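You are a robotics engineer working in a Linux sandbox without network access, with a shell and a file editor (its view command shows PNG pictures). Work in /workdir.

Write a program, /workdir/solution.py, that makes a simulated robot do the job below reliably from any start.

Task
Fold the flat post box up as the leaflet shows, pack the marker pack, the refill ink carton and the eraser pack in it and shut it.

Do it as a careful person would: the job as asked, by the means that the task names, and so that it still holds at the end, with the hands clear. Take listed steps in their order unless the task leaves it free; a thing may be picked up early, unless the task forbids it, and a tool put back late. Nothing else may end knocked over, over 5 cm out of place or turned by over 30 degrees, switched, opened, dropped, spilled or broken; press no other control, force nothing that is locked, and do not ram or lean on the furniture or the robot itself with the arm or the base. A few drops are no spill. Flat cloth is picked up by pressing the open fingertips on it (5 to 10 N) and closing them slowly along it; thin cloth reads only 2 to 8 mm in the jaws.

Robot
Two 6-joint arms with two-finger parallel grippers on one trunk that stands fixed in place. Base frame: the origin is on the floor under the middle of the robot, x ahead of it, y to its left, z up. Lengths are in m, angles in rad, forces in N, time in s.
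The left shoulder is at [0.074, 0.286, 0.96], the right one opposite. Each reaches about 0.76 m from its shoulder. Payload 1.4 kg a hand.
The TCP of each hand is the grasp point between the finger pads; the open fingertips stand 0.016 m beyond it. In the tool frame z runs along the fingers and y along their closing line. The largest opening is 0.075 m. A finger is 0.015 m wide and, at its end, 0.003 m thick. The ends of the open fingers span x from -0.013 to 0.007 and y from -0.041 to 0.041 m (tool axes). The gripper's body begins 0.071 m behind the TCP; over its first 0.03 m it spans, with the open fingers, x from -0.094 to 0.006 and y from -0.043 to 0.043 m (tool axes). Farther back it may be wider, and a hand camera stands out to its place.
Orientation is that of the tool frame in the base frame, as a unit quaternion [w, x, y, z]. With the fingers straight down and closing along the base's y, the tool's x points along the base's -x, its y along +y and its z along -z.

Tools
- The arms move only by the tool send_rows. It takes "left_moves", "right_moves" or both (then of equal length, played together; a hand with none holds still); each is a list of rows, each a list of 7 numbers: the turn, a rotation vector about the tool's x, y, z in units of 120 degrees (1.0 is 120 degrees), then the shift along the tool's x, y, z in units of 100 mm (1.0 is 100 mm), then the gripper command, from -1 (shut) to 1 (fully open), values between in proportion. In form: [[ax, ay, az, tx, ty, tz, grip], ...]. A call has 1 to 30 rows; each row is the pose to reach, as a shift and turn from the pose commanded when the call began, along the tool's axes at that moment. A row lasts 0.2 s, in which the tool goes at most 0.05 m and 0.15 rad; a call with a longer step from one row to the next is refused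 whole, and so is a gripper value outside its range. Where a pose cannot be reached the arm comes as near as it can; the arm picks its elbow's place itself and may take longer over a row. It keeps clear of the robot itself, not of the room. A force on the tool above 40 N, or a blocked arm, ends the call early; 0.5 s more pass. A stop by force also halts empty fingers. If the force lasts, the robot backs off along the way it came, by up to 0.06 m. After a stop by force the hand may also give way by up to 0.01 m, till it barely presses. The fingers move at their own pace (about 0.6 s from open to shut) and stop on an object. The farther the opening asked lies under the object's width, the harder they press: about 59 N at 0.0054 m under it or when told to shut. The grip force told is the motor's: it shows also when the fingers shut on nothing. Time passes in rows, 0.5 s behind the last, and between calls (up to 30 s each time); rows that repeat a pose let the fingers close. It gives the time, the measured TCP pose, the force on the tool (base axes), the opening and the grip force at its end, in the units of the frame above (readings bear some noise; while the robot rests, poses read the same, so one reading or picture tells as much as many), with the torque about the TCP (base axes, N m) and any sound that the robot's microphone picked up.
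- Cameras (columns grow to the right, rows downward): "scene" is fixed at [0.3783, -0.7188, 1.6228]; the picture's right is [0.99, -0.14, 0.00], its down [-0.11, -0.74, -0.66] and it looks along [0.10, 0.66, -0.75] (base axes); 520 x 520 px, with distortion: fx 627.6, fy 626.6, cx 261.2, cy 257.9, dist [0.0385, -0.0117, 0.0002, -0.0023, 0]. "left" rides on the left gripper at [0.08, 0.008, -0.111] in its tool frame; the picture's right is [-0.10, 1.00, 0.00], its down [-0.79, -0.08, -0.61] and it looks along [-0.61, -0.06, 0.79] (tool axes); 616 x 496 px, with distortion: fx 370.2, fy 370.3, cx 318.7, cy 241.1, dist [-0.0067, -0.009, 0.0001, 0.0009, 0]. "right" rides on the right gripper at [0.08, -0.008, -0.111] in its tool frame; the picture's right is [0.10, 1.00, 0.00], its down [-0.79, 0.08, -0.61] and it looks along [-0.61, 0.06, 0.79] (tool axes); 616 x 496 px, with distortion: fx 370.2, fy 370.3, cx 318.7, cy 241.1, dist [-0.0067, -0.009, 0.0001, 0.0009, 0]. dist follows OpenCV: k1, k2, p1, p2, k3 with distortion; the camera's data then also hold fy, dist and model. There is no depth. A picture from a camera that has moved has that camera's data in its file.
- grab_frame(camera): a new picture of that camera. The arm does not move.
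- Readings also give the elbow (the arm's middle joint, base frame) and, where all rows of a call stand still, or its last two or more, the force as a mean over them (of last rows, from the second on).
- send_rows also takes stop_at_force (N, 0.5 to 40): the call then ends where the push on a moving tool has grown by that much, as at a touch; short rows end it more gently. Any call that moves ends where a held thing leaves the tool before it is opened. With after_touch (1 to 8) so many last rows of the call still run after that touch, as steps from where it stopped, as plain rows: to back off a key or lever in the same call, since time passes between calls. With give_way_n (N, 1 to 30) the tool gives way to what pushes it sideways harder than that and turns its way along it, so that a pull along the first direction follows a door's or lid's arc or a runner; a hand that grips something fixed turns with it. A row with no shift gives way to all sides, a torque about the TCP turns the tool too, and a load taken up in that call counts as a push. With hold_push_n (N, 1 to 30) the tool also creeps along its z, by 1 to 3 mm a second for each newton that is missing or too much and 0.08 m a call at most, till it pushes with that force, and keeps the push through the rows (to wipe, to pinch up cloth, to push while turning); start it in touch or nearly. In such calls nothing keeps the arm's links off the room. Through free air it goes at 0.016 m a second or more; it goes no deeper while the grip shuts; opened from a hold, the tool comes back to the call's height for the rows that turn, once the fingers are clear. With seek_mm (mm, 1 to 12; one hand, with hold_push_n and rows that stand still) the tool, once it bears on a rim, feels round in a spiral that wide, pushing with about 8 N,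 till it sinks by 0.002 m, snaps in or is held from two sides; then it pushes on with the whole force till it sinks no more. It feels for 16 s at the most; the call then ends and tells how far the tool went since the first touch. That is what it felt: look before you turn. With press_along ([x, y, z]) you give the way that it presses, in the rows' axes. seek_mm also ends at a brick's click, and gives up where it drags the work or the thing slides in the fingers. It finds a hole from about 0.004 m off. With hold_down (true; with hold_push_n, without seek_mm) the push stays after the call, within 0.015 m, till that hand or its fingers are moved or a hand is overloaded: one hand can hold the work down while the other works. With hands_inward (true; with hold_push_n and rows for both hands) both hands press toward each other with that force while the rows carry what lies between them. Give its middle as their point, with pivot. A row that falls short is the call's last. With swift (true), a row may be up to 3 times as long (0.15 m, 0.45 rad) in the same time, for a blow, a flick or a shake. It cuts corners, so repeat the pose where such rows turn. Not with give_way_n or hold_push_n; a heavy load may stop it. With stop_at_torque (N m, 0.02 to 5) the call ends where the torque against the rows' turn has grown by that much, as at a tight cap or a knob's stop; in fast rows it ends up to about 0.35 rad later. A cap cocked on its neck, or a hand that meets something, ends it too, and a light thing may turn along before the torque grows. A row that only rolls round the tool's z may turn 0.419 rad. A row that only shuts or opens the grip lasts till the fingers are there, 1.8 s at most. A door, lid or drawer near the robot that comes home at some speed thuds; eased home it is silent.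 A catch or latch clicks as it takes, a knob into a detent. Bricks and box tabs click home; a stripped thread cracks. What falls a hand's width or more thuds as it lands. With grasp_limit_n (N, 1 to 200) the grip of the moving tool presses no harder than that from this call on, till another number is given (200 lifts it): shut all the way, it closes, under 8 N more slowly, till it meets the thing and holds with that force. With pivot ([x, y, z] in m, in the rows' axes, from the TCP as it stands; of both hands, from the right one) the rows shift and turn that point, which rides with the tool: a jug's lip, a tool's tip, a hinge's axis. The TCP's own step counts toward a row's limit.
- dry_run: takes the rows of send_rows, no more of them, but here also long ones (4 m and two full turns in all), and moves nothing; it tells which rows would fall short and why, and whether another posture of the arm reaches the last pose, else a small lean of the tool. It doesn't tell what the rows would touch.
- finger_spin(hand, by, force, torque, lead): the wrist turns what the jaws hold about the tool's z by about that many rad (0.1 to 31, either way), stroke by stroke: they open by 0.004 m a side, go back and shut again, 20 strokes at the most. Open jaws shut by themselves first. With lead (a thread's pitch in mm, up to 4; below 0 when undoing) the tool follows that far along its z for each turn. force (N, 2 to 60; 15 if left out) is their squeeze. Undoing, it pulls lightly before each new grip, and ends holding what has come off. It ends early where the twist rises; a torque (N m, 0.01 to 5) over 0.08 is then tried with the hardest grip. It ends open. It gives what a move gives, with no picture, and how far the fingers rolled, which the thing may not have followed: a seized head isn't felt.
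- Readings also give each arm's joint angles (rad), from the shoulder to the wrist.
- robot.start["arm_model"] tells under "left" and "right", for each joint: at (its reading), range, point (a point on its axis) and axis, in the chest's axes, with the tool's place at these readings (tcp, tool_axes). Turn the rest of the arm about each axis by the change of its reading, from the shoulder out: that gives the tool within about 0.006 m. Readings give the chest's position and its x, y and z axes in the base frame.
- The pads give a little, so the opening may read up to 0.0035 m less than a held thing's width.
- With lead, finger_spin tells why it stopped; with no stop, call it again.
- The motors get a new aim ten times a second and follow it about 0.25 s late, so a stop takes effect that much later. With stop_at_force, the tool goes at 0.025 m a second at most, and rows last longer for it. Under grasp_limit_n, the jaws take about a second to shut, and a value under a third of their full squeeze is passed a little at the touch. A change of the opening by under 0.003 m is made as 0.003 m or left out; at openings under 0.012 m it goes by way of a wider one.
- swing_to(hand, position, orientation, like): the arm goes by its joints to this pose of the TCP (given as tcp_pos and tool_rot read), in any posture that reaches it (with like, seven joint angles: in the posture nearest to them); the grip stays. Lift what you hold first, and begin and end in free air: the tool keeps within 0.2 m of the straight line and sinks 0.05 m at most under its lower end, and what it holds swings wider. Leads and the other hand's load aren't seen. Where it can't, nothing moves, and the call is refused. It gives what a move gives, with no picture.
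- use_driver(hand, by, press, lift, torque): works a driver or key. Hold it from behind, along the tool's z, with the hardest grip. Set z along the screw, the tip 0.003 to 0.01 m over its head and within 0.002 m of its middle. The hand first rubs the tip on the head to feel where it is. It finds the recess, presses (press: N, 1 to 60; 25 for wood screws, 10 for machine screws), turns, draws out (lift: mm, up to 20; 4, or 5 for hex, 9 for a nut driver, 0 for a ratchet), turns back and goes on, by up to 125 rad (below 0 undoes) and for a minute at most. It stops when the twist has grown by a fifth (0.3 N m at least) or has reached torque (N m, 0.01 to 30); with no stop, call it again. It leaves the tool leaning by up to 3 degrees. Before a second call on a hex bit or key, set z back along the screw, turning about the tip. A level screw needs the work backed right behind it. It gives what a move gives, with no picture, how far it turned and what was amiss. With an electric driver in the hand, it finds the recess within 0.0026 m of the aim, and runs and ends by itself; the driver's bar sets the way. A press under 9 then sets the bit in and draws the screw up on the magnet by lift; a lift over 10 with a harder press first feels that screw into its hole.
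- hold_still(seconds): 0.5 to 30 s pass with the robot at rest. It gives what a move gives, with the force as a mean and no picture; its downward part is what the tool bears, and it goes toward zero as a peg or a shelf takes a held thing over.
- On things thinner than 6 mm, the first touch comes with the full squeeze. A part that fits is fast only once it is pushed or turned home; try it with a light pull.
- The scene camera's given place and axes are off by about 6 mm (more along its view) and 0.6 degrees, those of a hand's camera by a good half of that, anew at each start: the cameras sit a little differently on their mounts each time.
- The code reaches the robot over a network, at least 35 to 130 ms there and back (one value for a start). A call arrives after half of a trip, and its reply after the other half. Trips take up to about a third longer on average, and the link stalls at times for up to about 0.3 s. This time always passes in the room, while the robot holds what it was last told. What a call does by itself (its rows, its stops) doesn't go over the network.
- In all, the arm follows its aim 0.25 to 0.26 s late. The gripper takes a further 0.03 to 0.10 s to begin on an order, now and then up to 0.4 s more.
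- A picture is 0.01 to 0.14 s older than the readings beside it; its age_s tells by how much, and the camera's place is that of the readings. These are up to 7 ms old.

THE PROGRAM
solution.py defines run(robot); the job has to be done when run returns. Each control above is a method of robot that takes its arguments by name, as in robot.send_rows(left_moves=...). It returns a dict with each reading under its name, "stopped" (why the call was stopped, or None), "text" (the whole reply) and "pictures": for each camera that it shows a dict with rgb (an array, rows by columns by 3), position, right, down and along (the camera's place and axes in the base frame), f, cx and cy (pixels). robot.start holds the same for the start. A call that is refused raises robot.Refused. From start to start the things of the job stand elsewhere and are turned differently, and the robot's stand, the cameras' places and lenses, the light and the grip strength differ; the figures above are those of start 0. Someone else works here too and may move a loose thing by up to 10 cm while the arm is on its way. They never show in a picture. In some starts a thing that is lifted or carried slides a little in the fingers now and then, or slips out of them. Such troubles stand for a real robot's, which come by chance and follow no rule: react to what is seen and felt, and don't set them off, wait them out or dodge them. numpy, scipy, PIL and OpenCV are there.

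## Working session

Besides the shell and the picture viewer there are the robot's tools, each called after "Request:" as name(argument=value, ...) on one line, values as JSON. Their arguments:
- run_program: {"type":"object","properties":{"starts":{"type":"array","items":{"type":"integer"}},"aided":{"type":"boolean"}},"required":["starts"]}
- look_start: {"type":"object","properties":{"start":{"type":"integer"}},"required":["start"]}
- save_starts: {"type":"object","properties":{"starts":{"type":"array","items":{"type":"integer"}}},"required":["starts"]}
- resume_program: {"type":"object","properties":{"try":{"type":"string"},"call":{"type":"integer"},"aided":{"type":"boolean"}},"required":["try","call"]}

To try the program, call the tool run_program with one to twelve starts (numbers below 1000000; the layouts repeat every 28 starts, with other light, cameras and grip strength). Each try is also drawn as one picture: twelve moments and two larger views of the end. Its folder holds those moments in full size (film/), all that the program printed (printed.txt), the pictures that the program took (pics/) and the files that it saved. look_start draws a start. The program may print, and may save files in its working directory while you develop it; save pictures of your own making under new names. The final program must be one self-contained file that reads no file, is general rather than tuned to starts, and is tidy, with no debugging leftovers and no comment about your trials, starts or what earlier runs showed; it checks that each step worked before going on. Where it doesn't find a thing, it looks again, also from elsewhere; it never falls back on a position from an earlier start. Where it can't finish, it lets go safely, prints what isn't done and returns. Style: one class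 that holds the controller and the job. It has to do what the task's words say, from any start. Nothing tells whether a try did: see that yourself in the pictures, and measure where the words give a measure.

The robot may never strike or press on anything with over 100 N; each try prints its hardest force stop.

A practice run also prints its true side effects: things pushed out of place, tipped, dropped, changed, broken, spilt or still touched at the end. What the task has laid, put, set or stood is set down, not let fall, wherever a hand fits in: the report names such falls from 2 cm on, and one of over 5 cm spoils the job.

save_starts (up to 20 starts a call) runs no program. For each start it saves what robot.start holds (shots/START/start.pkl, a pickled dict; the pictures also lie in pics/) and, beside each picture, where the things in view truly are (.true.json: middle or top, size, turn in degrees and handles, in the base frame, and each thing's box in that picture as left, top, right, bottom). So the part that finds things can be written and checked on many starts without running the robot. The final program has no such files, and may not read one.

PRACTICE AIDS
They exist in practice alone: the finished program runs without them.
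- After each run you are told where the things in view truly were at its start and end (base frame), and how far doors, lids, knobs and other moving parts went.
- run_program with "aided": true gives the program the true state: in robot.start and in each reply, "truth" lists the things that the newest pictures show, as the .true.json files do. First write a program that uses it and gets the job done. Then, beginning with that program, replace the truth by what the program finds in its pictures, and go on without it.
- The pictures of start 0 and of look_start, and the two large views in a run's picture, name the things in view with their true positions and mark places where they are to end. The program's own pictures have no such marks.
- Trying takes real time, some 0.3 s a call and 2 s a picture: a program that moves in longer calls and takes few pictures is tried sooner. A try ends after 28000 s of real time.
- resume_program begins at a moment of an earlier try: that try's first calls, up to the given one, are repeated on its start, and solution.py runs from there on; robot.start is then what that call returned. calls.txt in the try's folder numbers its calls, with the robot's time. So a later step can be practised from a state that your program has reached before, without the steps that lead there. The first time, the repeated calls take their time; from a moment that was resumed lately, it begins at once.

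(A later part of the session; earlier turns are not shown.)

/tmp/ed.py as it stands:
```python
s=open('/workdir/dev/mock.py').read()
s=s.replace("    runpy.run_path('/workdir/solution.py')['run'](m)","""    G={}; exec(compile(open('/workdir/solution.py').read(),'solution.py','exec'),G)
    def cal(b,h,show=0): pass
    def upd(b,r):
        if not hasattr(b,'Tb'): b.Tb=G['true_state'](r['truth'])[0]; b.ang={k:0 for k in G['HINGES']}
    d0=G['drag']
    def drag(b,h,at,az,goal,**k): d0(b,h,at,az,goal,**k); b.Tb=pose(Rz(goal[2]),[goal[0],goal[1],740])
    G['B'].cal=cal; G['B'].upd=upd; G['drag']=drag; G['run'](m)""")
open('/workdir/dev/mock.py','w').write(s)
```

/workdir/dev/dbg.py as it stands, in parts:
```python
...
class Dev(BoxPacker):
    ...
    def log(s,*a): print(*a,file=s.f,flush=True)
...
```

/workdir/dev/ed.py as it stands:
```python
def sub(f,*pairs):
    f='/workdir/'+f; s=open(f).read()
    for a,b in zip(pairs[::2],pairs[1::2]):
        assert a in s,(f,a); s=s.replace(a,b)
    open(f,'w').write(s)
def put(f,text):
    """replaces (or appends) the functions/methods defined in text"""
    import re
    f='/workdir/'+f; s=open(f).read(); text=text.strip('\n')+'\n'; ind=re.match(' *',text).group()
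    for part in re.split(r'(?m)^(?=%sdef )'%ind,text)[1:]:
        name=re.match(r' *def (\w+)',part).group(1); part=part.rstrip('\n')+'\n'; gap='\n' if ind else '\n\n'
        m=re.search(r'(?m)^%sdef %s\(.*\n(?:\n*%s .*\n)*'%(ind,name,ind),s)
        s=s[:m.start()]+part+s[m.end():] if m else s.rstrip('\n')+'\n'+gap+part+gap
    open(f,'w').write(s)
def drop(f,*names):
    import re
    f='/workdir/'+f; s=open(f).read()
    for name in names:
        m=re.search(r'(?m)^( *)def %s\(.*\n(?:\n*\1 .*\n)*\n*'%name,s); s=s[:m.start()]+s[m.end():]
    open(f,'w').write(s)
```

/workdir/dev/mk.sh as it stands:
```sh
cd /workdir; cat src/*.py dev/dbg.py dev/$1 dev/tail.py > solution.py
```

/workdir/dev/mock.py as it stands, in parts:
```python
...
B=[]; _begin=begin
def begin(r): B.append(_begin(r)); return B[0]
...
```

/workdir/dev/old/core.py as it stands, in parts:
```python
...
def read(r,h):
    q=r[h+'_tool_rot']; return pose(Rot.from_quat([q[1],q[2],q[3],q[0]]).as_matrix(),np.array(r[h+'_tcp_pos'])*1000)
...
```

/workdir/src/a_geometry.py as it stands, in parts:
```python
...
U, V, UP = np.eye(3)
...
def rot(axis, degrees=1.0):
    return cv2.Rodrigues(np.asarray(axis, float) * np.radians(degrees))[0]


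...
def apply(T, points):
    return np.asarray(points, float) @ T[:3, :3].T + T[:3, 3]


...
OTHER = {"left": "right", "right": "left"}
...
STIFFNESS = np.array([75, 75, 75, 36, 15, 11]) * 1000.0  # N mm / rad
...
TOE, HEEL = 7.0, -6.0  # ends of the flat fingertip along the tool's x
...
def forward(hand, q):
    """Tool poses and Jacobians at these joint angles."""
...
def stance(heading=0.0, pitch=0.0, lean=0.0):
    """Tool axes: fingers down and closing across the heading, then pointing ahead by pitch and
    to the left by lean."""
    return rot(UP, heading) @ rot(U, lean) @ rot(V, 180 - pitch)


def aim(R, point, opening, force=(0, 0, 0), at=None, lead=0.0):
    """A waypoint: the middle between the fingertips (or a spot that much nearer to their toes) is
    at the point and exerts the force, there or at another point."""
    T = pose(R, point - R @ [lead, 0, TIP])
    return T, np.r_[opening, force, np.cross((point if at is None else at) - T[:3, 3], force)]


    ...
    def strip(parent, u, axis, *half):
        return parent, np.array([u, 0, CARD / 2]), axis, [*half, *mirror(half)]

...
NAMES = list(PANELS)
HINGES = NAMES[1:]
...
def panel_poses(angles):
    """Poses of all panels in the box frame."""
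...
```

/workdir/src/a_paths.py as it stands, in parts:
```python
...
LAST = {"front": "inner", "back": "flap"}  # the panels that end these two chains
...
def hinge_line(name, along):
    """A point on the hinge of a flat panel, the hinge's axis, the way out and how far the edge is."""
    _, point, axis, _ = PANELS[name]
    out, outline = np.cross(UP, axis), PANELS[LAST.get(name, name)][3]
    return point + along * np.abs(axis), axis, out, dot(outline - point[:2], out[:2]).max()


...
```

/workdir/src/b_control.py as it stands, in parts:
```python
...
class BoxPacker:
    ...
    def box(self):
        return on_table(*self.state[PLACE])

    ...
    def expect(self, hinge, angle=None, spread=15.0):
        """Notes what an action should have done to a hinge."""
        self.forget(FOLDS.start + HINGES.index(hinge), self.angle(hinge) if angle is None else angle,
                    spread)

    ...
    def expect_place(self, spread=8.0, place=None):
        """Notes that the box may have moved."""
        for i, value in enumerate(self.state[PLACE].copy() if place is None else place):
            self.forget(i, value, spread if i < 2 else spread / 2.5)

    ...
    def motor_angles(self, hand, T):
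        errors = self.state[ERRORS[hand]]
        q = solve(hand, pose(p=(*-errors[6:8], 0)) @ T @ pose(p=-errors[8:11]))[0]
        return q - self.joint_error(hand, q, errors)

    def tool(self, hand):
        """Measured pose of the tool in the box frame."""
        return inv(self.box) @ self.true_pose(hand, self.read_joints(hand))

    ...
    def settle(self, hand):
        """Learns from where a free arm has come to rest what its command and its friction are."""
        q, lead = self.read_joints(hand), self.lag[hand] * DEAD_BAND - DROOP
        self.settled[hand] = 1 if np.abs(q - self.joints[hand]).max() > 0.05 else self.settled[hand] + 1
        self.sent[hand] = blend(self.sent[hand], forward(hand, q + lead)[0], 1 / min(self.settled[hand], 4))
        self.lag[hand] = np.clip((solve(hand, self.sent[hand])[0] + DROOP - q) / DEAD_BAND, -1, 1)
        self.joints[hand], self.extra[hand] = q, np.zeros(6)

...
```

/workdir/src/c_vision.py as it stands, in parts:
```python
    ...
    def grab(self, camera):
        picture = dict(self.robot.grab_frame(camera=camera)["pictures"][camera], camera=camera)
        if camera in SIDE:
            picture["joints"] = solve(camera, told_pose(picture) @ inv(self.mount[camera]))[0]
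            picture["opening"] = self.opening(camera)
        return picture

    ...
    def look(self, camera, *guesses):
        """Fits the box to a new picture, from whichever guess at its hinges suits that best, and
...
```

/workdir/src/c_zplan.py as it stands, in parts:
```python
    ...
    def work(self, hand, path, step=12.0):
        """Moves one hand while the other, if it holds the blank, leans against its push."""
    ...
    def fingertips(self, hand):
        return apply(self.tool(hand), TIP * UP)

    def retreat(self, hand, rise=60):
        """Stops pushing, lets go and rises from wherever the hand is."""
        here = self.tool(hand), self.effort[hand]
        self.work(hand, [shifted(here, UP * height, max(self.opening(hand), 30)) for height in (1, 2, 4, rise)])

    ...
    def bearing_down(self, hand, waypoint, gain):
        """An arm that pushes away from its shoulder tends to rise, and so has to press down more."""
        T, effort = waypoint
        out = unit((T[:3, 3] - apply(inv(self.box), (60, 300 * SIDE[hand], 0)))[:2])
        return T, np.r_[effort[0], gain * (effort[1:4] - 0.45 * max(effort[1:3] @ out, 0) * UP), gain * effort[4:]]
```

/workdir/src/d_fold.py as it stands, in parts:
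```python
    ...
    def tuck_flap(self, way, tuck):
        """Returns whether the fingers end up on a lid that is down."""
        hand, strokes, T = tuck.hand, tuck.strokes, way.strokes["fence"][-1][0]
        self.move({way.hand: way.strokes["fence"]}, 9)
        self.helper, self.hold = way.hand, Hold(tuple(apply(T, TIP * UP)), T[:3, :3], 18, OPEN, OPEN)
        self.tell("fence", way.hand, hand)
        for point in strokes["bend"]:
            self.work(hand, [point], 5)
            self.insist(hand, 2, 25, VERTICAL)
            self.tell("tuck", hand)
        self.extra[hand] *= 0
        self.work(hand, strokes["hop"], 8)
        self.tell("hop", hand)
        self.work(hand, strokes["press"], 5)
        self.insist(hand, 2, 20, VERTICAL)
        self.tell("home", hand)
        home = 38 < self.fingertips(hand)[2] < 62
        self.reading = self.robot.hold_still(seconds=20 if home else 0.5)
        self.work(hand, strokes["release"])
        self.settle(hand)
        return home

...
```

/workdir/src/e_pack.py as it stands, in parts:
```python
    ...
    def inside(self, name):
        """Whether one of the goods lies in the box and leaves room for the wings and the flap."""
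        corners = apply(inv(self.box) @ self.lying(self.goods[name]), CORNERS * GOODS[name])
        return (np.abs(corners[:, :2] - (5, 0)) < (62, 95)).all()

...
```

```bash
cd /workdir && python dev/lg.py '080:4' | head -60 | cut -c1-420
```

```text
### 080_start4
carry to [415 87 95] left 16 6
left side r[0 -.2 -1] [20 -58.5] [-.6 -.1 -.8] @25 |push r [-22 111 0] w45/5N |rock r [-22 111 3] w44/2N |prise r [-18 44 77] w44/0N |bend r [3 38 18] w35/0N |release
left side r[0 -.2 -1] @55 |push r [-22 113 -0] w45/4N |rock r [-23 112 2] w45/3N |prise r [-24 35 81] w44/0N |bend r [-0 36 20] w35/0N |release
left side r[0 -.2 -1] @84 |push r [-22 113 0] w45/3N |rock r [-25 112 1] w44/2N |prise r [-29 21 94] w44/0N |bend r [0 41 19] w35/0N |release
carry to [417 161 93] left 16 2
left side l[0 -.2 -1] [-20 -58.5] [.7 0 -.7] @128 |push l [2 113 1] w45/4N |rock l [7 111 3] w45/4N ls=4 |prise l [-11 52 90] w44/0N ls=37 |bend l [-22 56 17] w35/0N ls=34 |release
left side l[-.1 -.3 -.9] @156 |enter |bend l [-14 42 17] w35/3N ls=154 lbe=-54 lfe=-54 |release ls=86 lbe=-31 lfe=-31 <184 l 0.75 [1 -8 -0] lbe=-15?(-31)>
carry to [422 140 162] left 16 0
right side l[0 .2 -1] [20 33.5] [-.3 -.4 -.9] @206 |push l [8 -105 4] w45/6N |rock l [7 -106 6] w45/4N rs=6 |prise l [-0 -69 48] w44/2N rs=87 |bend l [-5 -34 21] w34/1N rfe=-41 rbe=-41 rs=151 |release rfe=-22 rbe=-22 rs=84 <234 l 0.80 [1 -5 -1] rfe=-14(-22) rbe=-15?(-22)>
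carry to [431 143 99] left 16 0
left back ear l[0 0 -1] [-145 0] [.4 -.3 -.9] @253 |grip w2/55N ls=90 lbe=26 |swing lbe=162 |release ls=87 lbe=86
right back ear l[-.2 -.1 -1] @265 |grip w2/54N rbe=25 rs=89 |swing front=-3 rbe=162 |release front=0 rbe=86 rs=84
left front ear r[-.2 -.1 -1] [150 -60] [0 0 -1] @284 |grip w2/55N ls=90 lfe=26 |swing lfe=162 |release ls=87 lfe=86
carry to [434 147 218] left 16 1
right front ear l[0 0 -1] [150 60] [0 0 -1] @310 |grip w2/55N rfe=26 rs=90 |swing back=-2 rfe=163 |release rfe=86 rs=85
carry to [433 146 254] left 16 0
front l[.2 0 -1] [15 -92] [-.6 0 -.8] @336 |push l [-129 -27 5] w45/6N rs=90 |rock l [-130 -26 6] w45/4N |prise l [-87 -15 88] w44/2N inner=10 front=49 top=11 rfe=88 |release inner=0 front=19 top=0 rfe=86 <346 l 0.66 [-3 -4 -0] top=7?(0)>
front l[.5 .4 -.7] @349 |grip w2/55N inner=19 top=14 |bend l [-72 -9 85] w2/55N inner=21 front=55 top=24 rfe=88 |release inner=8 front=28 top=34 rfe=86 <367 l 0.75 [-2 -3 -0] top=27?(34) inner=16?(8)>
front l[.3 .4 -.9] @370 |grip w2/55N |bend l [-54 27 84] w2/55N lfe=89 inner=-1 front=85 top=11 rfe=89 |release lfe=86 inner=5 front=37 top=27 rfe=86
carry to [434 154 358] left 16 10
inner l[0 -.6 -.8] [8 0] [.1 .6 -.8] @405 |roll l [-54 8 37] w31/1N ls=90 lfe=90 inner=39 front=88 top=96 rfe=90 |squeeze l [-54 7 22] w14/42N inner=100 front=90 top=71 |squeeze l [-57 8 13] w8/54N inner=109 |land r [-44 -69 44] w6/0N |seat r [-39 -76 32] w6/0N l [-55 8 14] w12/2N inner=106 |land r [-42 -70 42] w6/0N inner=109 |seat r [-38 -75 33] w6/0N l [-55 9 14] w13/2N inner=105 |land r [-50 -69 55] w6/0N inner=1
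carry to [434 81 440] left 16 0
back l[-.2 0 -1] [15 92] [.3 0 -.9] @470 |push l w45/6N |rock l w45/4N |prise l w44/0N back=20 lid=42 flap=4 |release l w44/0N back=2 lid=12 flap=1
back l[-.6 -.4 -.7] @484 |grip l w2/55N back=0 lid=17 flap=29 |raise l w2/55N lbe=88 back=54 lid=19 flap=2 |turn l w2/55N lbe=86 back=0 lid=0 flap=111 |release l w36/0N back=6 lid=7 flap=56
carry to [558 61 510] left 16 0
right wing l[-.4 .6 -.7] [-58 55] [0 -.6 -.8] @513 |grip l w6/6N inner=100 rw=29 |pull l w2/52N back=1 lid=-2 rw=111 |bend l w73/1N lid=2 rw=84 |stand l w73/0N lid=0 rw=86 |press l w20/1N rw=172 |release l w72/0N back=5 lid=5 rw=95
left wing l[-.4 -.6 -.7] @532 |grip l w6/6N lw=29 |pull l w2/51N lw=112 back=2 lid=-2 |bend l w73/0N lw=78 back=0 lid=2 |stand l w73/0N lid=0 |press l w18/1N lw=172 |release l w72/0N lw=94 back=5 lid=5 552 spot marker r [-2 -16 0]
carry to [415 -13 521] left 16 0
marker pack r[0 -.1 -1] @563 565 spot marker r [0 -12 2] 568 reach [2 -0.3 15.8] [413 -2 161] |lower r [12 6 14] w42/11N 576 REFIND 580 spot marker r [-1 -9 1] in [19 4 12] -2 0 582 spot refill r [-3 -14 0]
refill ink carton r[0 -.1 -1] @585 587 spot refill r [2 -16 0] 590 reach [0.1 1.7 7.3] [413 -2 161] |lower r [-24 44 6] w25/10N 598 REFIND 602 spot marker r [1 -7 -0] in [24 4 12] -3 0 602 spot refill r [0 -9 -0] in [-19 30 14] 0 0 604 spot eraser r [0 -13 -0]
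eraser pack r[0 -.4 -.9] @607 609 spot eraser r [0 -12 -0] 612 reach [0.8 -1.1 8.3] [412 -2 161] |lower r [-26 -32 13] w33/13N 620 REFIND 624 spot marker r [0 -8 0] in [31 5 12] 2 0 624 spot eraser r [-28 -12 -78] in [-17 -38 11] 0 0 624 spot refill r [-1 -9 1] in [-17 31 14] 0 0
carry to [439 -11 473] right 16 0
lid l[-.6 0 -.8] [-55.5 0] [.6 -.3 -.8] @637 |half l [25 3 77] w0/42N r [-64 -1 52] w6/0N lbe=90 back=90 lid=51 rbe=90 |free l [10 7 71] w0/42N r [-99 9 108] w7/0N lid=68 flap=43 <668 r 0.00 FAILED [-1 -8 -1] flap=57?(43)> |low l [9 7 70] w0/42N r [-111 40 70] w0/40N |tuck l [5 7 67] w0/42N r [-68 34 64] w0/40N lid=75 flap=75 |in l [3 7 55] w0/42N r [-53 30 65] w0/40N lid=85 flap=31 |home l [3 8 53] w0/42N lid=87 fla
The box is folded, packed and shut.
```

```bash
cd /workdir && python - <<'E'
import glob,re
for f in sorted(glob.glob('runs/07[0-9]*/log.txt')+glob.glob('runs/08[0-9]*/log.txt')):
    L=[re.sub(r' +',' ',l.strip()) for l in open(f)]
    name=''
    for i,l in enumerate(L):
        if '==' in l: name=l.split('==')[1]; tp0=None
        if re.match(r'\d+ push ',l):
            nx=[x for x in L[i+1:i+5] if re.match(r'\d+ (rock|prise) ',x)][:2]
            def short(x):
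                m=re.match(r'(\d+) (\w+) (\w) \[(.*?)\] F \[(.*?)\] w(\d+)/(-?\d+)N \[(.*?)\](.*)',x); return m
            ms=[short(x) for x in [l]+nx]
            print(f[5:-8].replace('_start',':'),ms[0][1],name,ms[0][3],'|'.join('%s F%s %sN%s'%(' '.join(str(round(float(v))) for v in m[4].split()),m[5],m[7],m[9]) for m in ms[:2]),'=>',ms[2][9] if len(ms)>2 else '', '@',ms[0][8], '->', ms[-1][8])
E
```

```text
072:1 22  l -11 116 7 F-1 11 1 3N ls=2|-12 114 12 F 3 1 -3 2N ls=8 =>  @ 455. 177. 61. -> 456. 177. 61.
072:1 33  l -11 118 5 F-1 8 2 2N|-14 115 10 F 1 -1 -2 2N =>  @ 456. 178. 61. -> 456. 178. 61.
072:1 44  l -14 117 10 F 1 11 1 4N ls=5|-28 48 47 F1 2 3 0N =>  @ 457. 179. 61. -> 458. 180. 61.
073:1 22  l -12 116 6 F1 7 2 3N|-16 114 11 F 2 -1 -2 2N =>  @ 455. 177. 61. -> 455. 177. 61.
073:1 33  l -13 118 5 F-1 9 6 2N|-20 115 10 F1 1 3 3N =>  @ 457. 179. 61. -> 457. 179. 61.
073:1 44  l -13 117 5 F-1 12 3 3N|-16 115 10 F2 1 2 3N ls=7 =>  @ 458. 180. 61. -> 458. 180. 61.
073:1 55  l -18 117 3 F2 5 1 3N|-19 117 8 F1 1 0 4N ls=8 =>  @ 459. 181. 61. -> 459. 181. 61.
073:1 66  l -10 116 6 F 0 11 4 3N|-12 114 10 F4 0 0 3N ls=6 =>  @ 461. 183. 61. -> 461. 183. 61.
073:1 77  l -14 118 5 F-1 11 1 3N|-15 116 9 F 3 1 -2 2N ls=5 =>  @ 462. 183. 61. -> 462. 183. 61.
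077:1 22  left side l 6 56 32 F-1 3 3 0N|-9 34 96 F-1 0 -5 0N =>  @ 452. 174. 61. -> 452. 174. 61.
077:1 48  left side l 6 59 30 F0 4 1 0N|-7 36 95 F-1 1 -6 0N =>  @ 453. 173. 61. -> 453. 173. 61.
077:1 75  left side l 3 58 30 F0 4 1 0N|-8 36 93 F 0 1 -6 0N =>  @ 453. 173. 61. -> 453. 173. 61.
077:1 102  left side l -8 116 10 F 0 10 1 4N ls=2|-5 42 93 F 0 0 -4 0N =>  @ 458. 171. 61. -> 458. 171. 61.
077:1 129  left side l -6 117 7 F-1 13 1 4N|1 56 90 F 1 2 -6 0N ls=45 =>  @ 459. 170. 61. -> 470. 163. 62.
077:1 206  right side l 12 -114 4 F -1 -16 12 5N lfe=-1 ls=77 lbe=-1|4 -44 46 F-5 -5 -3 0N rs=3 =>  @ 402. 166. 134. -> 402. 166. 134.
077:1 237  right side l 12 -115 4 F -2 -17 12 5N|5 -105 43 F 1 -10 -1 3N rs=42 =>  @ 403. 167. 134. -> 403. 167. 134.
077:1 362  front l -137 -28 2 F-15 0 12 3N ls=90|-50 -17 85 F-9 3 -2 0N =>  @  373. 139. -157. ->  376. 138. -155.
077:1 374  front l -139 -29 2 F-14 0 14 4N|-59 -19 82 F0 0 0 0N =>  @  377. 139. -156. ->  380. 140. -156.
077:1 415  front l -134 8 5 F-16 4 10 6N|-91 24 88 F-5 2 0 1N lfe=87 top=10 inner=9 front=49 =>  @  402. 154. -118. ->  403. 153. -117.
077:1 559  back r 184 28 29 F 5 -2 2 0N top=86|140 31 175 F 6 0 -2 0N =>  @  420. 122. -117. ->  420. 122. -117.
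077:1 571  back r 184 31 29 F 5 -3 3 0N|141 32 174 F 4 0 -1 0N =>  @  420. 122. -118. ->  420. 122. -118.
077:1 583  back r 185 33 27 F 4 -2 2 0N|139 33 175 F 5 -1 -1 0N =>  @  420. 122. -118. ->  420. 121. -118.
077:1 595  back r 185 34 27 F 4 -1 1 0N|140 34 175 F 6 -1 -2 0N =>  @  420. 121. -118. ->  420. 121. -118.
077:1 607  back r 186 31 27 F 2 -1 0 0N|141 32 176 F 5 1 -1 0N =>  @  420. 121. -118. ->  420. 121. -118.
077:1 619  back r 185 33 28 F 5 -3 2 0N|141 32 174 F 5 1 -2 0N =>  @  420. 121. -118. ->  419. 121. -118.
077:1 631  back r 188 32 27 F 4 -2 1 0N|144 32 175 F 7 -2 -2 0N =>  @  420. 123. -117. ->  419. 122. -117.
077:2 22  right side r 24 -113 5 F 7 -12 10 5N|35 -77 54 F-1 -3 -4 1N rs=84 =>  @ 295. 134. 20. -> 284. 138. 15.
077:2 95  left side l 4 119 6 F 1 15 13 4N|28 74 46 F 5 9 -4 1N ls=98 =>  @ 333. 220. -34. -> 333. 221. -34.
077:2 217  front l -148 -17 6 F-15 0 12 3N|-90 0 77 F-7 2 -3 1N front=55 top=11 inner=5 lfe=88 =>  @  335. 125. -152. ->  332. 120. -150.
077:2 298  back r 234 25 7 F11 0 3 3N top=91|152 18 166 F 9 -1 -2 0N back=39 rbe=86 lid=19 flap=4 =>  @  496. 257. -135. ->  499. 259. -133.
077:4 31  left side l 27 63 27 F4 4 1 0N|21 16 117 F 0 2 -3 0N =>  @ 462. 100. 94. -> 462. 100. 94.
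077:4 51  left side l 29 64 25 F3 6 3 0N|19 17 116 F 0 2 -4 0N =>  @ 462. 100. 94. -> 462. 100. 94.
077:4 78  left side l 30 61 25 F1 2 1 0N|21 15 116 F-1 0 -3 0N =>  @ 462. 100. 94. -> 462. 100. 94.
077:4 105  left side l 29 61 24 F0 1 0 0N|19 15 118 F-1 -3 -4 0N =>  @ 462. 100. 94. -> 462. 100. 94.
077:4 132  left side l 33 111 7 F 1 13 1 4N ls=2|16 30 105 F-1 0 -3 0N =>  @ 465. 102. 92. -> 466. 102. 92.
077:4 159  left side l 28 62 24 F2 3 0 0N|20 13 119 F 0 2 -4 0N =>  @ 466. 102. 92. -> 466. 102. 92.
077:4 188  left side l 32 110 8 F1 9 1 4N|22 21 113 F 2 4 -3 0N =>  @ 470. 104. 91. -> 470. 104. 91.
077:7 22  left side l 0 120 6 F 2 12 9 4N|-4 122 11 F0 9 9 4N =>  @ 392. 281. 33. -> 400. 273. 30.
077:7 38  left side l -1 121 6 F-1 15 11 5N|5 82 55 F-1 4 -6 1N ls=91 =>  @ 403. 278. 30. -> 405. 278. 29.
077:7 86  right side l 44 -122 0 F 0 -12 14 3N|38 -124 30 F 2 -17 -4 4N rs=24 =>  @ 387. 265. 114. -> 387. 266. 114.
077:7 119  right side l 44 -125 1 F 3 -3 14 2N|36 -113 39 F 1 -16 0 3N rs=46 =>  @ 393. 271. 113. -> 393. 272. 114.
077:7 258  front l -148 -33 1 F-14 -1 13 3N ls=90|-101 -19 78 F-8 1 -1 1N front=42 top=22 inner=9 lfe=87 =>  @  367. 259. -150. ->  368. 258. -148.
080:1 22  left side l -9 116 6 F-2 12 5 3N|-11 114 10 F3 2 6 5N ls=6 =>  ls=43 @ 453. 173. 61. -> 462. 167. 62.
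080:1 95  right side r -17 -108 6 F -2 -16 12 5N|-18 -107 8 F 6 -9 8 4N rs=6 =>  rs=26 @ 364. 169. 15. -> 351. 177. 7.
080:1 254  front r -134 36 5 F-13 -3 11 4N ls=90|-132 38 7 F-7 -9 12 6N =>  lfe=89 top=6 inner=5 front=60 @ 408. 205. 94. -> 408. 205. 94.
080:1 388  back r 248 10 3 F 6 -3 10 4N|239 14 6 F 5 -1 7 3N =>  lid=16 @  486. 189. -134. ->  489. 191. -132.
080:4 28  left side r -22 111 0 F-2 18 8 5N|-22 111 3 F8 9 4 2N =>  @ 438. 96. 93. -> 438. 95. 94.
080:4 58  left side r -22 114 0 F 4 13 9 4N|-24 112 3 F 9 11 6 3N =>  @ 439. 94. 94. -> 439. 94. 94.
080:4 87  left side r -23 114 0 F 3 15 7 3N|-25 112 2 F 5 17 9 2N =>  @ 439. 93. 94. -> 439. 93. 94.
080:4 131  left side l 2 113 2 F-4 7 -1 4N|7 112 4 F-7 5 -4 4N ls=4 =>  ls=37 @ 431. 145. 93. -> 446. 148. 90.
080:4 209  right side l 9 -106 5 F -1 -16 8 6N|8 -106 6 F -1 -10 6 4N rs=6 =>  rs=87 @ 427. 149. 162. -> 428. 147. 161.
080:4 339  front l -130 -28 5 F-17 4 9 6N rs=90|-130 -26 6 F-11 1 9 4N =>  inner=10 front=49 top=11 rfe=88 @  431. 156. -107. ->  431. 152. -109.
080:4 473  back l 229 7 6 F15 1 9 6N|232 6 7 F10 -1 8 4N =>  back=20 lid=42 flap=4 @ 435. 90. 80. -> 432. 87. 78.
080:7 22  left side l -2 119 5 F-4 14 15 5N|2 120 9 F3 7 4 2N ls=2 =>  ls=50 @ 388. 288. 32. -> 397. 275. 32.
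080:7 71  right side l 16 -126 0 F 0 -14 13 3N|18 -125 2 F 2 -13 19 3N =>  @ 373. 257. 115. -> 375. 258. 115.
080:7 97  right side l 15 -126 0 F 1 -14 14 4N|19 -125 1 F 2 -13 18 3N =>  rs=2 @ 375. 259. 115. -> 375. 260. 115.
080:7 125  right side l 16 -128 0 F -1 -15 12 3N|19 -127 0 F 1 -12 19 3N =>  rs=31 @ 376. 260. 115. -> 376. 261. 114.
080:7 290  front l -147 -32 1 F-16 0 13 4N ls=89|-147 -34 2 F-15 -2 19 3N =>  @  373. 251. -145. ->  374. 249. -143.
080:7 304  front l -151 -34 2 F-15 1 14 4N|-148 -36 2 F-13 -2 20 4N =>  @  375. 250. -144. ->  377. 250. -143.
080:7 318  front l -150 5 2 F-8 -5 13 4N|-149 2 2 F-13 -2 17 4N =>  @  379. 251. -144. ->  379. 252. -144.
080:7 346  front r -136 -30 4 F-9 2 12 3N lbe=80|-134 -35 5 F-2 1 14 4N =>  front=30 top=14 inner=12 lfe=86 @ 404. 254. 49. -> 410. 256. 53.
080:7 502  back l 245 6 5 F13 5 11 6N|247 5 7 F10 1 10 4N =>  back=11 lid=52 flap=4 @ 444. 204. 97. -> 444. 201. 96.
080:8 22  left side l -8 115 6 F-2 16 10 6N|-7 116 7 F 0 11 8 3N ls=6 =>  ls=81 @ 422. 272. 3. -> 424. 273. 3.
080:8 70  right side l -9 -119 4 F 2 -15 15 3N|-11 -119 7 F -2 -15 22 2N =>  @ 355. 252. 51. -> 354. 265. 52.
080:8 101  right side l -8 -119 5 F 1 -16 15 3N|-9 -119 7 F -3 -14 22 2N =>  @ 355. 266. 52. -> 352. 274. 54.
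080:8 135  right side l -41 -126 9 F0 0 2 0N =>  @ 352. 270. 54. -> 352. 270. 54.
080:8 159  right side l 5 -118 5 F 5 -7 14 3N|6 -114 6 F 2 -13 19 3N =>  rs=24 @ 355. 230. 102. -> 358. 232. 102.
080:8 269  front l -140 -23 5 F-9 -4 13 4N ls=90|-138 -27 6 F-12 -3 19 4N =>  @  352. 167. -144. ->  352. 165. -143.
080:8 282  front l -141 8 5 F-15 2 12 4N|-141 6 5 F-11 -3 17 3N =>  @  354. 167. -143. ->  355. 168. -143.
080:8 295  front l -141 -27 5 F-15 -1 13 4N|-140 -28 6 F-12 -3 18 3N =>  @  355. 168. -144. ->  356. 168. -143.
080:8 322  front r -137 37 4 F-16 -2 12 5N ls=84|-138 39 7 F-9 -8 7 5N =>  front=58 top=6 inner=5 @ 352. 202. 109. -> 352. 202. 109.
080:8 519  back r 249 9 4 F15 0 10 3N|248 12 6 F 2 -3 10 3N =>  lid=18 @  481. 277. -131. ->  484. 278. -129.
```

```bash
cd /workdir && python - <<'E'
exec(open('dev/ed.py').read())
sub('src/d_fold.py','home = 38 < self.fingertips(hand)[2] < 62','home = 38 < self.fingertips(hand)[2] < 55')
sub('src/e_pack.py','< (62, 95)).all()','< (62, 87)).all()')
E
cat > dev/y.py <<'E'
def run(robot):
    b=begin(robot); h=OTHER[b.helper]; tips=b.fingertips(h)
    name='back' if tips[0]>150 else 'front' if tips[0]<-100 else 'left side' if tips[1]>0 else 'right side'
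    along=round(tips[1] if name in LAST else tips[0],-1); hinge,axis,out,length=hinge_line(name,along)
    R=max([stance(np.degrees(np.arctan2(axis[1],axis[0]))+f) for f in(0,180)],key=lambda R:R[:,0]@b.tool(h)[:3,0])
    def at(inside, height, push, down, pitch=0, swivel=8, lean=11):
        Q = rot(UP, swivel * np.sign(np.cross(R[:, 0], out)[2])) @ rot(axis, -lean) @ R @ rot(V, -pitch)
        heel = hinge * [1, 1, 0] + out * (length - inside) + UP * (height + max(0, (HEEL - TOE) * Q[2, 0]))
        return b.bearing_down(h,aim(Q, heel - 22 * Q[:, 1] * np.sign(Q[:, 1] @ out), 44, -push * out - down * UP, heel, HEEL),1)
    J=forward(h,b.motor_angles(h,b.box@at(0,0,0,0)[0]))[1][:3]; B=b.box[:3,:3]@np.array([-out,axis,UP]).T; b.log(name,along,'C',(B.T@J/STIFFNESS@J.T@B).ravel(),at(0,0,18,9)[1][1:4])
    def go(tag,path,step=12):
        b.work(h,path,step); b.grab(h)
        z=apply(panel_poses([b.ta.get(k,0) for k in HINGES])[NAMES.index(LAST.get(name,name))],hinge+out*length)[2]-1.4
        return '%s %.1fN Fz%.0f z%.0f up%.1f'%(tag,b.reading[h+'_grip_force'],b.reading[h+'_force'][2],b.fingertips(h)[2],z)
    for P,D,D1,s0,s1,D2 in VAR:
        b.work(h,[at(-7,30,0,0,0,s0),at(-7,5,0,0,0,s0)]); p0=b.tp.copy()
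        o=[go('push',[at(-7,0,0,3,0,s0),at(0,0,9,4,0,s0),at(0,0,P,D,0,s0)])]
        o+=[go('rock',[at(0,0,P,D1,26,s1)],5)]
        o+=[go('under',[at(3,0,P,D2,26,-10,24)],5)]
        b.work(h,[at(0,0,0,6,26),at(-12,0,0,2,26)],8)
        b.retreat(h,40); b.work(h,[at(-12,55,0,0)],8); b.settle(h); b.expect_place(5); b.expect(name,spread=3.9); b.look(h)
        b.log((P,D,D1,s0,s1,D2),' | '.join(o),(b.tp-p0).round(),'rest %.1f'%b.ta[name])
VAR=[(18,9,9,8,8,8),(18,9,9,4,16,4),(18,4,4,8,8,4),(18,4,4,4,16,2),(24,9,9,8,8,8),(24,5,5,4,16,4)]
E
sh dev/mk.sh y.py; python dev/mock.py 080_start7 68 | tail -12
```

```text
call 70 arms gap 10
(18, 9, 9, 8, 8, 8) push 4.5N Fz-0 z4 up0.0 | rock 4.5N Fz-0 z7 up0.0 | under 4.5N Fz-0 z12 up0.0 [0. 0. 0.] rest 0.0
call 77 arms gap 14
(18, 9, 9, 4, 16, 4) push 4.5N Fz-0 z4 up0.0 | rock 4.5N Fz-0 z7 up0.0 | under 4.5N Fz-0 z12 up0.0 [0. 0. 0.] rest 0.0
(18, 4, 4, 8, 8, 4) push 4.5N Fz-0 z4 up0.0 | rock 4.5N Fz-0 z7 up0.0 | under 4.5N Fz-0 z12 up0.0 [0. 0. 0.] rest 0.0
(18, 4, 4, 4, 16, 2) push 4.5N Fz-0 z4 up0.0 | rock 4.5N Fz-0 z7 up0.0 | under 4.5N Fz-0 z12 up0.0 [0. 0. 0.] rest 0.0
call 98 arms gap -7
call 99 arms gap 12
(24, 9, 9, 8, 8, 8) push 4.5N Fz-0 z4 up0.0 | rock 4.5N Fz-0 z7 up0.0 | under 4.5N Fz-0 z12 up0.0 [0. 0. 0.] rest 0.0
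call 105 arms gap -1
(24, 5, 5, 4, 16, 4) push 4.5N Fz-0 z4 up0.0 | rock 4.5N Fz-0 z7 up0.0 | under 4.5N Fz-0 z12 up0.0 [0. 0. 0.] rest 0.0
 mock ok 110 calls 68.4 s
```

Request:
resume_program(try="080_start7", call=68, aided=true)

```text
start 7: the program ran to its end; ended at 237 s after 66 calls; force stops 0; side effects: post box is still touched; picture: runs/091_start7/film.png
truly, at the start (base frame, m): flat post box middle [0.388, 0.288, 0.741], turned -58.0 degrees; marker pack middle [0.516, -0.147, 0.758], turned -157.0 degrees; flat post box inside top [0.389, 0.289, 0.743], turned -58.0 degrees; refill ink carton middle [0.504, -0.06, 0.76], turned -164.0 degrees; eraser pack middle [0.448, 0.004, 0.757], turned -152.0 degrees; flat post box front wall middle [0.315, 0.243, 0.741], turned to -0.0 degrees (shut 90.0, open 0.0); flat post box wall top middle [0.292, 0.228, 0.741], turned to -0.0 degrees (shut 90.0, open 0.0); flat post box inner wall middle [0.269, 0.214, 0.741], turned to -0.0 degrees (shut 90.0, open 0.0); flat post box right front ear middle [0.375, 0.144, 0.741], turned to -0.0 degrees (shut 90.0, open 0.0); flat post box left front ear middle [0.252, 0.34, 0.741], turned to -0.0 degrees (shut 90.0, open 0.0); flat post box right side middle [0.449, 0.19, 0.741], turned to 0.0 degrees (shut 90.0, open 0.0); flat post box left side middle [0.327, 0.386, 0.741], turned to 0.0 degrees (shut 90.0, open 0.0); flat post box back wall middle [0.461, 0.333, 0.741], turned to -0.0 degrees (shut 90.0, open 0.0); flat post box right back ear middle [0.521, 0.235, 0.741], turned to 0.0 degrees (shut 90.0, open 0.0); flat post box left back ear middle [0.399, 0.431, 0.741], turned to 0.0 degrees (shut 90.0, open 0.0); flat post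 box lid middle [0.529, 0.376, 0.741], turned to -0.0 degrees (shut 90.0, open 0.0)
truly, at the end (base frame, m): flat post box middle [0.376, 0.261, 0.741], turned 25.0 degrees; marker pack middle [0.516, -0.147, 0.758], turned -157.0 degrees; flat post box inside top [0.375, 0.263, 0.743], turned 25.0 degrees; refill ink carton middle [0.504, -0.06, 0.76], turned -164.0 degrees; eraser pack middle [0.448, 0.004, 0.757], turned -152.0 degrees; flat post box left side middle [0.288, 0.221, 0.765], turned to 78.4 degrees (shut 90.0, open 0.0); flat post box right side middle [0.48, 0.31, 0.742], turned to 1.3 degrees (shut 90.0, open 0.0); flat post box front wall middle [0.412, 0.184, 0.742], turned to 0.2 degrees (shut 90.0, open 0.0); flat post box left front ear middle [0.325, 0.141, 0.765], turned to -0.6 degrees (shut 90.0, open 0.0); flat post box right back ear middle [0.444, 0.387, 0.742], turned to 0.1 degrees (shut 90.0, open 0.0); flat post box wall top middle [0.423, 0.159, 0.742], turned to 0.1 degrees (shut 90.0, open 0.0); flat post box back wall middle [0.339, 0.339, 0.741], turned to 0.0 degrees (shut 90.0, open 0.0); flat post box left back ear middle [0.252, 0.298, 0.765], turned to -0.6 degrees (shut 90.0, open 0.0); flat post box inner wall middle [0.435, 0.134, 0.742], turned to 0.1 degrees (shut 90.0, open 0.0); flat post box right front ear middle [0.517, 0.231, 0.742], turned to 0.3 degrees (shut 90.0, open 0.0); flat post box right lid wing middle [0.399, 0.459, 0.742], turned to 0.0 degrees (shut 90.0, open 0.0)
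truly, parts that move: flat post box front wall turns from 90 (shut) to 0 (open) degrees: -0 at the start, -0 to 0.2 on the way, 0.2 at the end; flat post box wall top turns from 90 (shut) to 0 (open) degrees: -0 at the start, -0 to 0.1 on the way, 0.1 at the end; flat post box inner wall turns from 90 (shut) to 0 (open) degrees: -0 at the start, -0 to 0.1 on the way, 0.1 at the end; flat post box right front ear turns from 90 (shut) to 0 (open) degrees: -0 at the start, -0 to 0.3 on the way, 0.3 at the end; flat post box left front ear turns from 90 (shut) to 0 (open) degrees: -0 at the start, -7.3 to -0 on the way, -0.6 at the end; flat post box right side turns from 90 (shut) to 0 (open) degrees: 0 at the start, 0 to 6.1 on the way, 1.3 at the end; flat post box left side turns from 90 (shut) to 0 (open) degrees: 0 at the start, 0 to 138.1 on the way, 78.4 at the end; flat post box back wall turns from 90 (shut) to 0 (open) degrees: -0 at the start, -0.3 to -0 on the way, 0 at the end
```

Request:
resume_program(try="080_start4", call=25, aided=true)

```text
start 4: the program ran to its end; ended at 159 s after 66 calls; force stops 0; side effects: post box is still touched; picture: runs/092_start4/film.png
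truly, at the start (base frame, m): flat post box middle [0.514, 0.118, 0.741], turned 5.0 degrees; marker pack middle [0.581, -0.189, 0.758], turned -55.0 degrees; flat post box inside top [0.514, 0.12, 0.743], turned 5.0 degrees; refill ink carton middle [0.499, -0.219, 0.76], turned -62.0 degrees; eraser pack middle [0.448, -0.288, 0.757], turned -50.0 degrees; flat post box left side middle [0.398, 0.108, 0.741], turned to 0.0 degrees (shut 90.0, open 0.0); goods work board middle [0.51, -0.236, 0.744], turned -57.0 degrees; flat post box left back ear middle [0.391, 0.193, 0.741], turned to 0.0 degrees (shut 90.0, open 0.0); flat post box left front ear middle [0.406, 0.021, 0.741], turned to -0.0 degrees (shut 90.0, open 0.0); flat post box left lid wing middle [0.395, 0.278, 0.741], turned to 0.0 degrees (shut 90.0, open 0.0); flat post box back wall middle [0.506, 0.204, 0.741], turned to -0.0 degrees (shut 90.0, open 0.0); flat post box inner wall middle [0.526, -0.021, 0.741], turned to -0.0 degrees (shut 90.0, open 0.0); flat post box front wall middle [0.521, 0.033, 0.741], turned to -0.0 degrees (shut 90.0, open 0.0); flat post box wall top middle [0.524, 0.006, 0.741], turned to -0.0 degrees (shut 90.0, open 0.0); flat post box lid middle [0.499, 0.284, 0.741], turned to -0.0 degrees (shut 90.0, open 0.0); flat post box lid flap middle [0.493, 0.36, 0.741], turned to 0.0 degrees (shut 90.0, open 0.0)
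truly, at the end (base frame, m): flat post box middle [0.437, 0.091, 0.741], turned 5.0 degrees; marker pack middle [0.581, -0.189, 0.758], turned -55.0 degrees; flat post box inside top [0.437, 0.093, 0.743], turned 5.0 degrees; refill ink carton middle [0.499, -0.219, 0.76], turned -62.0 degrees; eraser pack middle [0.448, -0.288, 0.757], turned -50.0 degrees; flat post box right side middle [0.553, 0.1, 0.742], turned to 0.0 degrees (shut 90.0, open 0.0); flat post box left side middle [0.322, 0.082, 0.742], turned to 0.0 degrees (shut 90.0, open 0.0); flat post box right back ear middle [0.546, 0.185, 0.742], turned to 0.0 degrees (shut 90.0, open 0.0); flat post box back wall middle [0.431, 0.176, 0.741], turned to 0.0 degrees (shut 90.0, open 0.0); flat post box left front ear middle [0.329, -0.005, 0.742], turned to 0.0 degrees (shut 90.0, open 0.0); flat post box left back ear middle [0.316, 0.167, 0.742], turned to 0.0 degrees (shut 90.0, open 0.0); flat post box right front ear middle [0.559, 0.013, 0.742], turned to -0.0 degrees (shut 90.0, open 0.0); flat post box front wall middle [0.444, 0.005, 0.742], turned to 0.0 degrees (shut 90.0, open 0.0); flat post box right lid wing middle [0.528, 0.268, 0.742], turned to 0.0 degrees (shut 90.0, open 0.0); flat post box lid middle [0.424, 0.257, 0.742], turned to -0.0 degrees (shut 90.0, open 0.0); flat post box wall top middle [0.446, -0.022, 0.742], turned to -0.0 degrees (shut 90.0, open 0.0)
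truly, parts that move: flat post box left side turns from 90 (shut) to 0 (open) degrees: 0 at the start, 0 to 0 on the way, 0 at the end; flat post box left back ear turns from 90 (shut) to 0 (open) degrees: 0 at the start, 0 to 0 on the way, 0 at the end; flat post box left front ear turns from 90 (shut) to 0 (open) degrees: -0 at the start, -0 to -0 on the way, 0 at the end; flat post box left lid wing turns from 90 (shut) to 0 (open) degrees: 0 at the start, 0 to 0 on the way, 0 at the end; flat post box back wall turns from 90 (shut) to 0 (open) degrees: -0 at the start, -0 to -0 on the way, 0 at the end; flat post box inner wall turns from 90 (shut) to 0 (open) degrees: -0 at the start, -0 to -0 on the way, 0 at the end; flat post box front wall turns from 90 (shut) to 0 (open) degrees: -0 at the start, -0 to -0 on the way, 0 at the end; flat post box wall top turns from 90 (shut) to 0 (open) degrees: -0 at the start, -0 to -0 on the way, -0 at the end
```

Request:
resume_program(try="080_start8", call=67, aided=true)

```text
start 8: the program ran to its end; ended at 217 s after 66 calls; force stops 0; side effects: post box is still touched; picture: runs/093_start8/film.png
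truly, at the start (base frame, m): flat post box middle [0.418, 0.266, 0.741], turned -87.0 degrees; marker pack middle [0.47, -0.135, 0.758], turned 133.0 degrees; flat post box inside top [0.42, 0.266, 0.743], turned -87.0 degrees; refill ink carton middle [0.547, -0.094, 0.76], turned 126.0 degrees; eraser pack middle [0.588, -0.019, 0.757], turned 138.0 degrees; flat post box front wall middle [0.333, 0.261, 0.741], turned to -0.0 degrees (shut 90.0, open 0.0); flat post box wall top middle [0.305, 0.259, 0.741], turned to -0.0 degrees (shut 90.0, open 0.0); flat post box inner wall middle [0.278, 0.258, 0.741], turned to -0.0 degrees (shut 90.0, open 0.0); flat post box left front ear middle [0.324, 0.376, 0.741], turned to -0.0 degrees (shut 90.0, open 0.0); flat post box left side middle [0.412, 0.381, 0.741], turned to 0.0 degrees (shut 90.0, open 0.0); flat post box back wall middle [0.504, 0.271, 0.741], turned to -0.0 degrees (shut 90.0, open 0.0); flat post box right front ear middle [0.338, 0.146, 0.741], turned to -0.0 degrees (shut 90.0, open 0.0); flat post box right side middle [0.425, 0.15, 0.741], turned to 0.0 degrees (shut 90.0, open 0.0); flat post box left back ear middle [0.497, 0.386, 0.741], turned to 0.0 degrees (shut 90.0, open 0.0); flat post box right back ear middle [0.51, 0.155, 0.741], turned to 0.0 degrees (shut 90.0, open 0.0); flat post box lid middle [0.584, 0.275, 0.741], turned to -0.0 degrees (shut 90.0, open 0.0)
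truly, at the end (base frame, m): flat post box middle [0.359, 0.255, 0.741], turned -39.0 degrees; flat post box inside top [0.36, 0.257, 0.743], turned -39.0 degrees; refill ink carton middle [0.547, -0.094, 0.76], turned 126.0 degrees; eraser pack middle [0.588, -0.019, 0.757], turned 138.0 degrees; flat post box left side middle [0.286, 0.315, 0.766], turned to 83.3 degrees (shut 90.0, open 0.0); flat post box front wall middle [0.305, 0.189, 0.742], turned to 0.2 degrees (shut 90.0, open 0.0); flat post box right side middle [0.449, 0.183, 0.742], turned to 0.0 degrees (shut 90.0, open 0.0); flat post box left front ear middle [0.228, 0.249, 0.765], turned to -6.1 degrees (shut 90.0, open 0.0); flat post box wall top middle [0.288, 0.167, 0.742], turned to -0.0 degrees (shut 90.0, open 0.0); flat post box right front ear middle [0.394, 0.115, 0.742], turned to 0.2 degrees (shut 90.0, open 0.0); flat post box back wall middle [0.413, 0.322, 0.741], turned to 0.0 degrees (shut 90.0, open 0.0); flat post box inner wall middle [0.271, 0.146, 0.742], turned to -0.0 degrees (shut 90.0, open 0.0); flat post box left back ear middle [0.337, 0.382, 0.765], turned to -6.1 degrees (shut 90.0, open 0.0); flat post box right back ear middle [0.502, 0.249, 0.742], turned to 0.0 degrees (shut 90.0, open 0.0); flat post box lid middle [0.463, 0.385, 0.742], turned to -0.0 degrees (shut 90.0, open 0.0); flat post box right lid wing middle [0.546, 0.321, 0.742], turned to 0.2 degrees (shut 90.0, open 0.0)
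truly, parts that move: flat post box front wall turns from 90 (shut) to 0 (open) degrees: -0 at the start, -0 to 0.2 on the way, 0.2 at the end; flat post box wall top turns from 90 (shut) to 0 (open) degrees: -0 at the start, -0 to -0 on the way, -0 at the end; flat post box inner wall turns from 90 (shut) to 0 (open) degrees: -0 at the start, -0 to -0 on the way, -0 at the end; flat post box left front ear turns from 90 (shut) to 0 (open) degrees: -0 at the start, -21 to -0 on the way, -6.1 at the end; flat post box left side turns from 90 (shut) to 0 (open) degrees: 0 at the start, 0 to 144 on the way, 83.3 at the end; flat post box back wall turns from 90 (shut) to 0 (open) degrees: -0 at the start, -0.3 to -0 on the way, 0 at the end; flat post box right front ear turns from 90 (shut) to 0 (open) degrees: -0 at the start, -0 to 0.2 on the way, 0.2 at the end; flat post box right side turns from 90 (shut) to 0 (open) degrees: 0 at the start, 0 to 0.1 on the way, 0 at the end
```

```bash
cd /workdir; for r in $(ls runs | tail -3); do echo $r; head -30 runs/$r/log.txt | cut -c1-200; done
```

```text
091_start7
resumed 080_start7 68
right side 10.0 C [ 3.9  0.1 -1.5  0.1  4.2  0.3 -1.5  0.3  2.6] [-0. 18. -9.]
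79 look l 0.86  [ 6. 11. -0.] 
(18, 9, 9, 8, 8, 8) push 3.4N Fz14 z0 up0.0 | rock 2.4N Fz15 z3 up0.0 | under 2.1N Fz16 z7 up0.0 [1. 2. 0.] rest 0.0
90 look l 0.86  [ 6. 11.  0.] 
(18, 9, 9, 4, 16, 4) push 3.1N Fz15 z-0 up0.0 | rock 1.7N Fz18 z3 up0.0 | under 2.6N Fz14 z9 up0.1 [ 1.  1. -0.] rest -0.0
101 look l 0.86  [ 6. 11. -0.] 
(18, 4, 4, 8, 8, 4) push 3.7N Fz8 z2 up0.0 | rock 2.2N Fz10 z3 up0.0 | under 2.1N Fz12 z9 up0.0 [0. 1. 0.] rest 0.1
112 look l 0.86  [ 6. 11.  0.] 
(18, 4, 4, 4, 16, 2) push 3.2N Fz9 z1 up0.1 | rock 2.0N Fz13 z4 up0.1 | under 1.9N Fz10 z10 up0.2 [ 0.  0. -0.] rest 0.0
123 look l 0.87  [ 6. 10.  0.] 
(24, 9, 9, 8, 8, 8) push 4.1N Fz17 z-1 up0.0 | rock 3.3N Fz18 z1 up0.0 | under 3.1N Fz18 z7 up0.0 [1. 1. 0.] rest 0.0
134 look l 0.87  [ 6. 11.  0.] 
(24, 5, 5, 4, 16, 4) push 4.2N Fz11 z0 up0.0 | rock 2.5N Fz17 z3 up5.1 | under 2.7N Fz14 z8 up1.4 [-0.  1.  0.] rest 1.3
092_start4
resumed 080_start4 25
left side -10.0 C [ 4.1 -0.4  1.4 -0.4  4.2  1.3  1.4  1.3  3. ] [ -0. -18. -14.]
36 look r 0.85  [ 3. -7. -0.] 
(18, 9, 9, 8, 8, 8) push 4.9N Fz8 z0 up0.0 | rock 2.5N Fz4 z3 up0.0 | under 4.3N Fz10 z7 up0.0 [ 0. -1.  0.] rest -0.0
47 look r 0.71  [  2. -10.  -1.] ls=-8(0)
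(18, 9, 9, 4, 16, 4) push 3.8N Fz8 z1 up0.0 | rock 11.0N Fz3 z2 up0.0 | under 5.5N Fz1 z5 up0.0 [-0. -1.  0.] rest 0.0
58 look r 0.85  [ 3. -6. -0.] 
(18, 4, 4, 8, 8, 4) push 5.2N Fz4 z0 up0.0 | rock 4.2N Fz-2 z3 up0.0 | under 5.2N Fz3 z7 up0.0 [ 0. -1.  0.] rest 0.0
69 look r 0.84  [ 3. -6. -0.] 
(18, 4, 4, 4, 16, 2) push 4.5N Fz5 z-0 up0.0 | rock 9.9N Fz-2 z2 up0.0 | under 4.9N Fz-3 z5 up0.0 [ 0. -1.  0.] rest 0.0
80 look r 0.85  [ 3. -6. -0.] 
(24, 9, 9, 8, 8, 8) push 6.0N Fz9 z-1 up0.0 | rock 3.3N Fz6 z3 up0.0 | under 6.5N Fz8 z6 up0.0 [ 0. -0.  0.] rest 0.0
91 look r 0.85  [ 3. -6. -0.] 
(24, 5, 5, 4, 16, 4) push 5.1N Fz4 z-0 up0.0 | rock 12.1N Fz-1 z3 up0.0 | under 6.6N Fz0 z6 up0.0 [ 0. -2.  0.] rest 0.0
093_start8
resumed 080_start8 67
right side -10.0 C [ 3.9 -0.  -1.3 -0.   4.1 -0.2 -1.3 -0.2  2.4] [-0. 18. -9.]
(18, 9, 9, 8, 8, 8) push 2.0N Fz13 z5 up0.0 | rock 2.2N Fz17 z8 up0.0 | under 1.8N Fz18 z13 up0.0 [ 2.  2. -0.] rest 0.0
(18, 9, 9, 4, 16, 4) push 1.9N Fz15 z5 up0.0 | rock 0.9N Fz20 z8 up0.0 | under 2.3N Fz15 z14 up0.0 [0. 1. 0.] rest 0.0
(18, 4, 4, 8, 8, 4) push 2.9N Fz10 z5 up0.0 | rock 2.4N Fz12 z7 up0.0 | under 2.6N Fz14 z14 up0.0 [1. 1. 0.] rest 0.0
(18, 4, 4, 4, 16, 2) push 3.8N Fz10 z5 up0.0 | rock 1.5N Fz15 z9 up0.0 | under 1.9N Fz12 z14 up0.1 [ 1.  1. -0.] rest 0.0
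(24, 9, 9, 8, 8, 8) push 4.2N Fz18 z3 up0.0 | rock 2.7N Fz21 z7 up0.0 | under 2.2N Fz21 z13 up0.0 [ 1.  0. -0.] rest 0.0
(24, 5, 5, 4, 16, 4) push 4.8N Fz12 z4 up0.0 | rock 1.7N Fz20 z8 up0.0 | under 2.0N Fz17 z13 up0.0 [ 1.  0. -0.] rest 0.0
```

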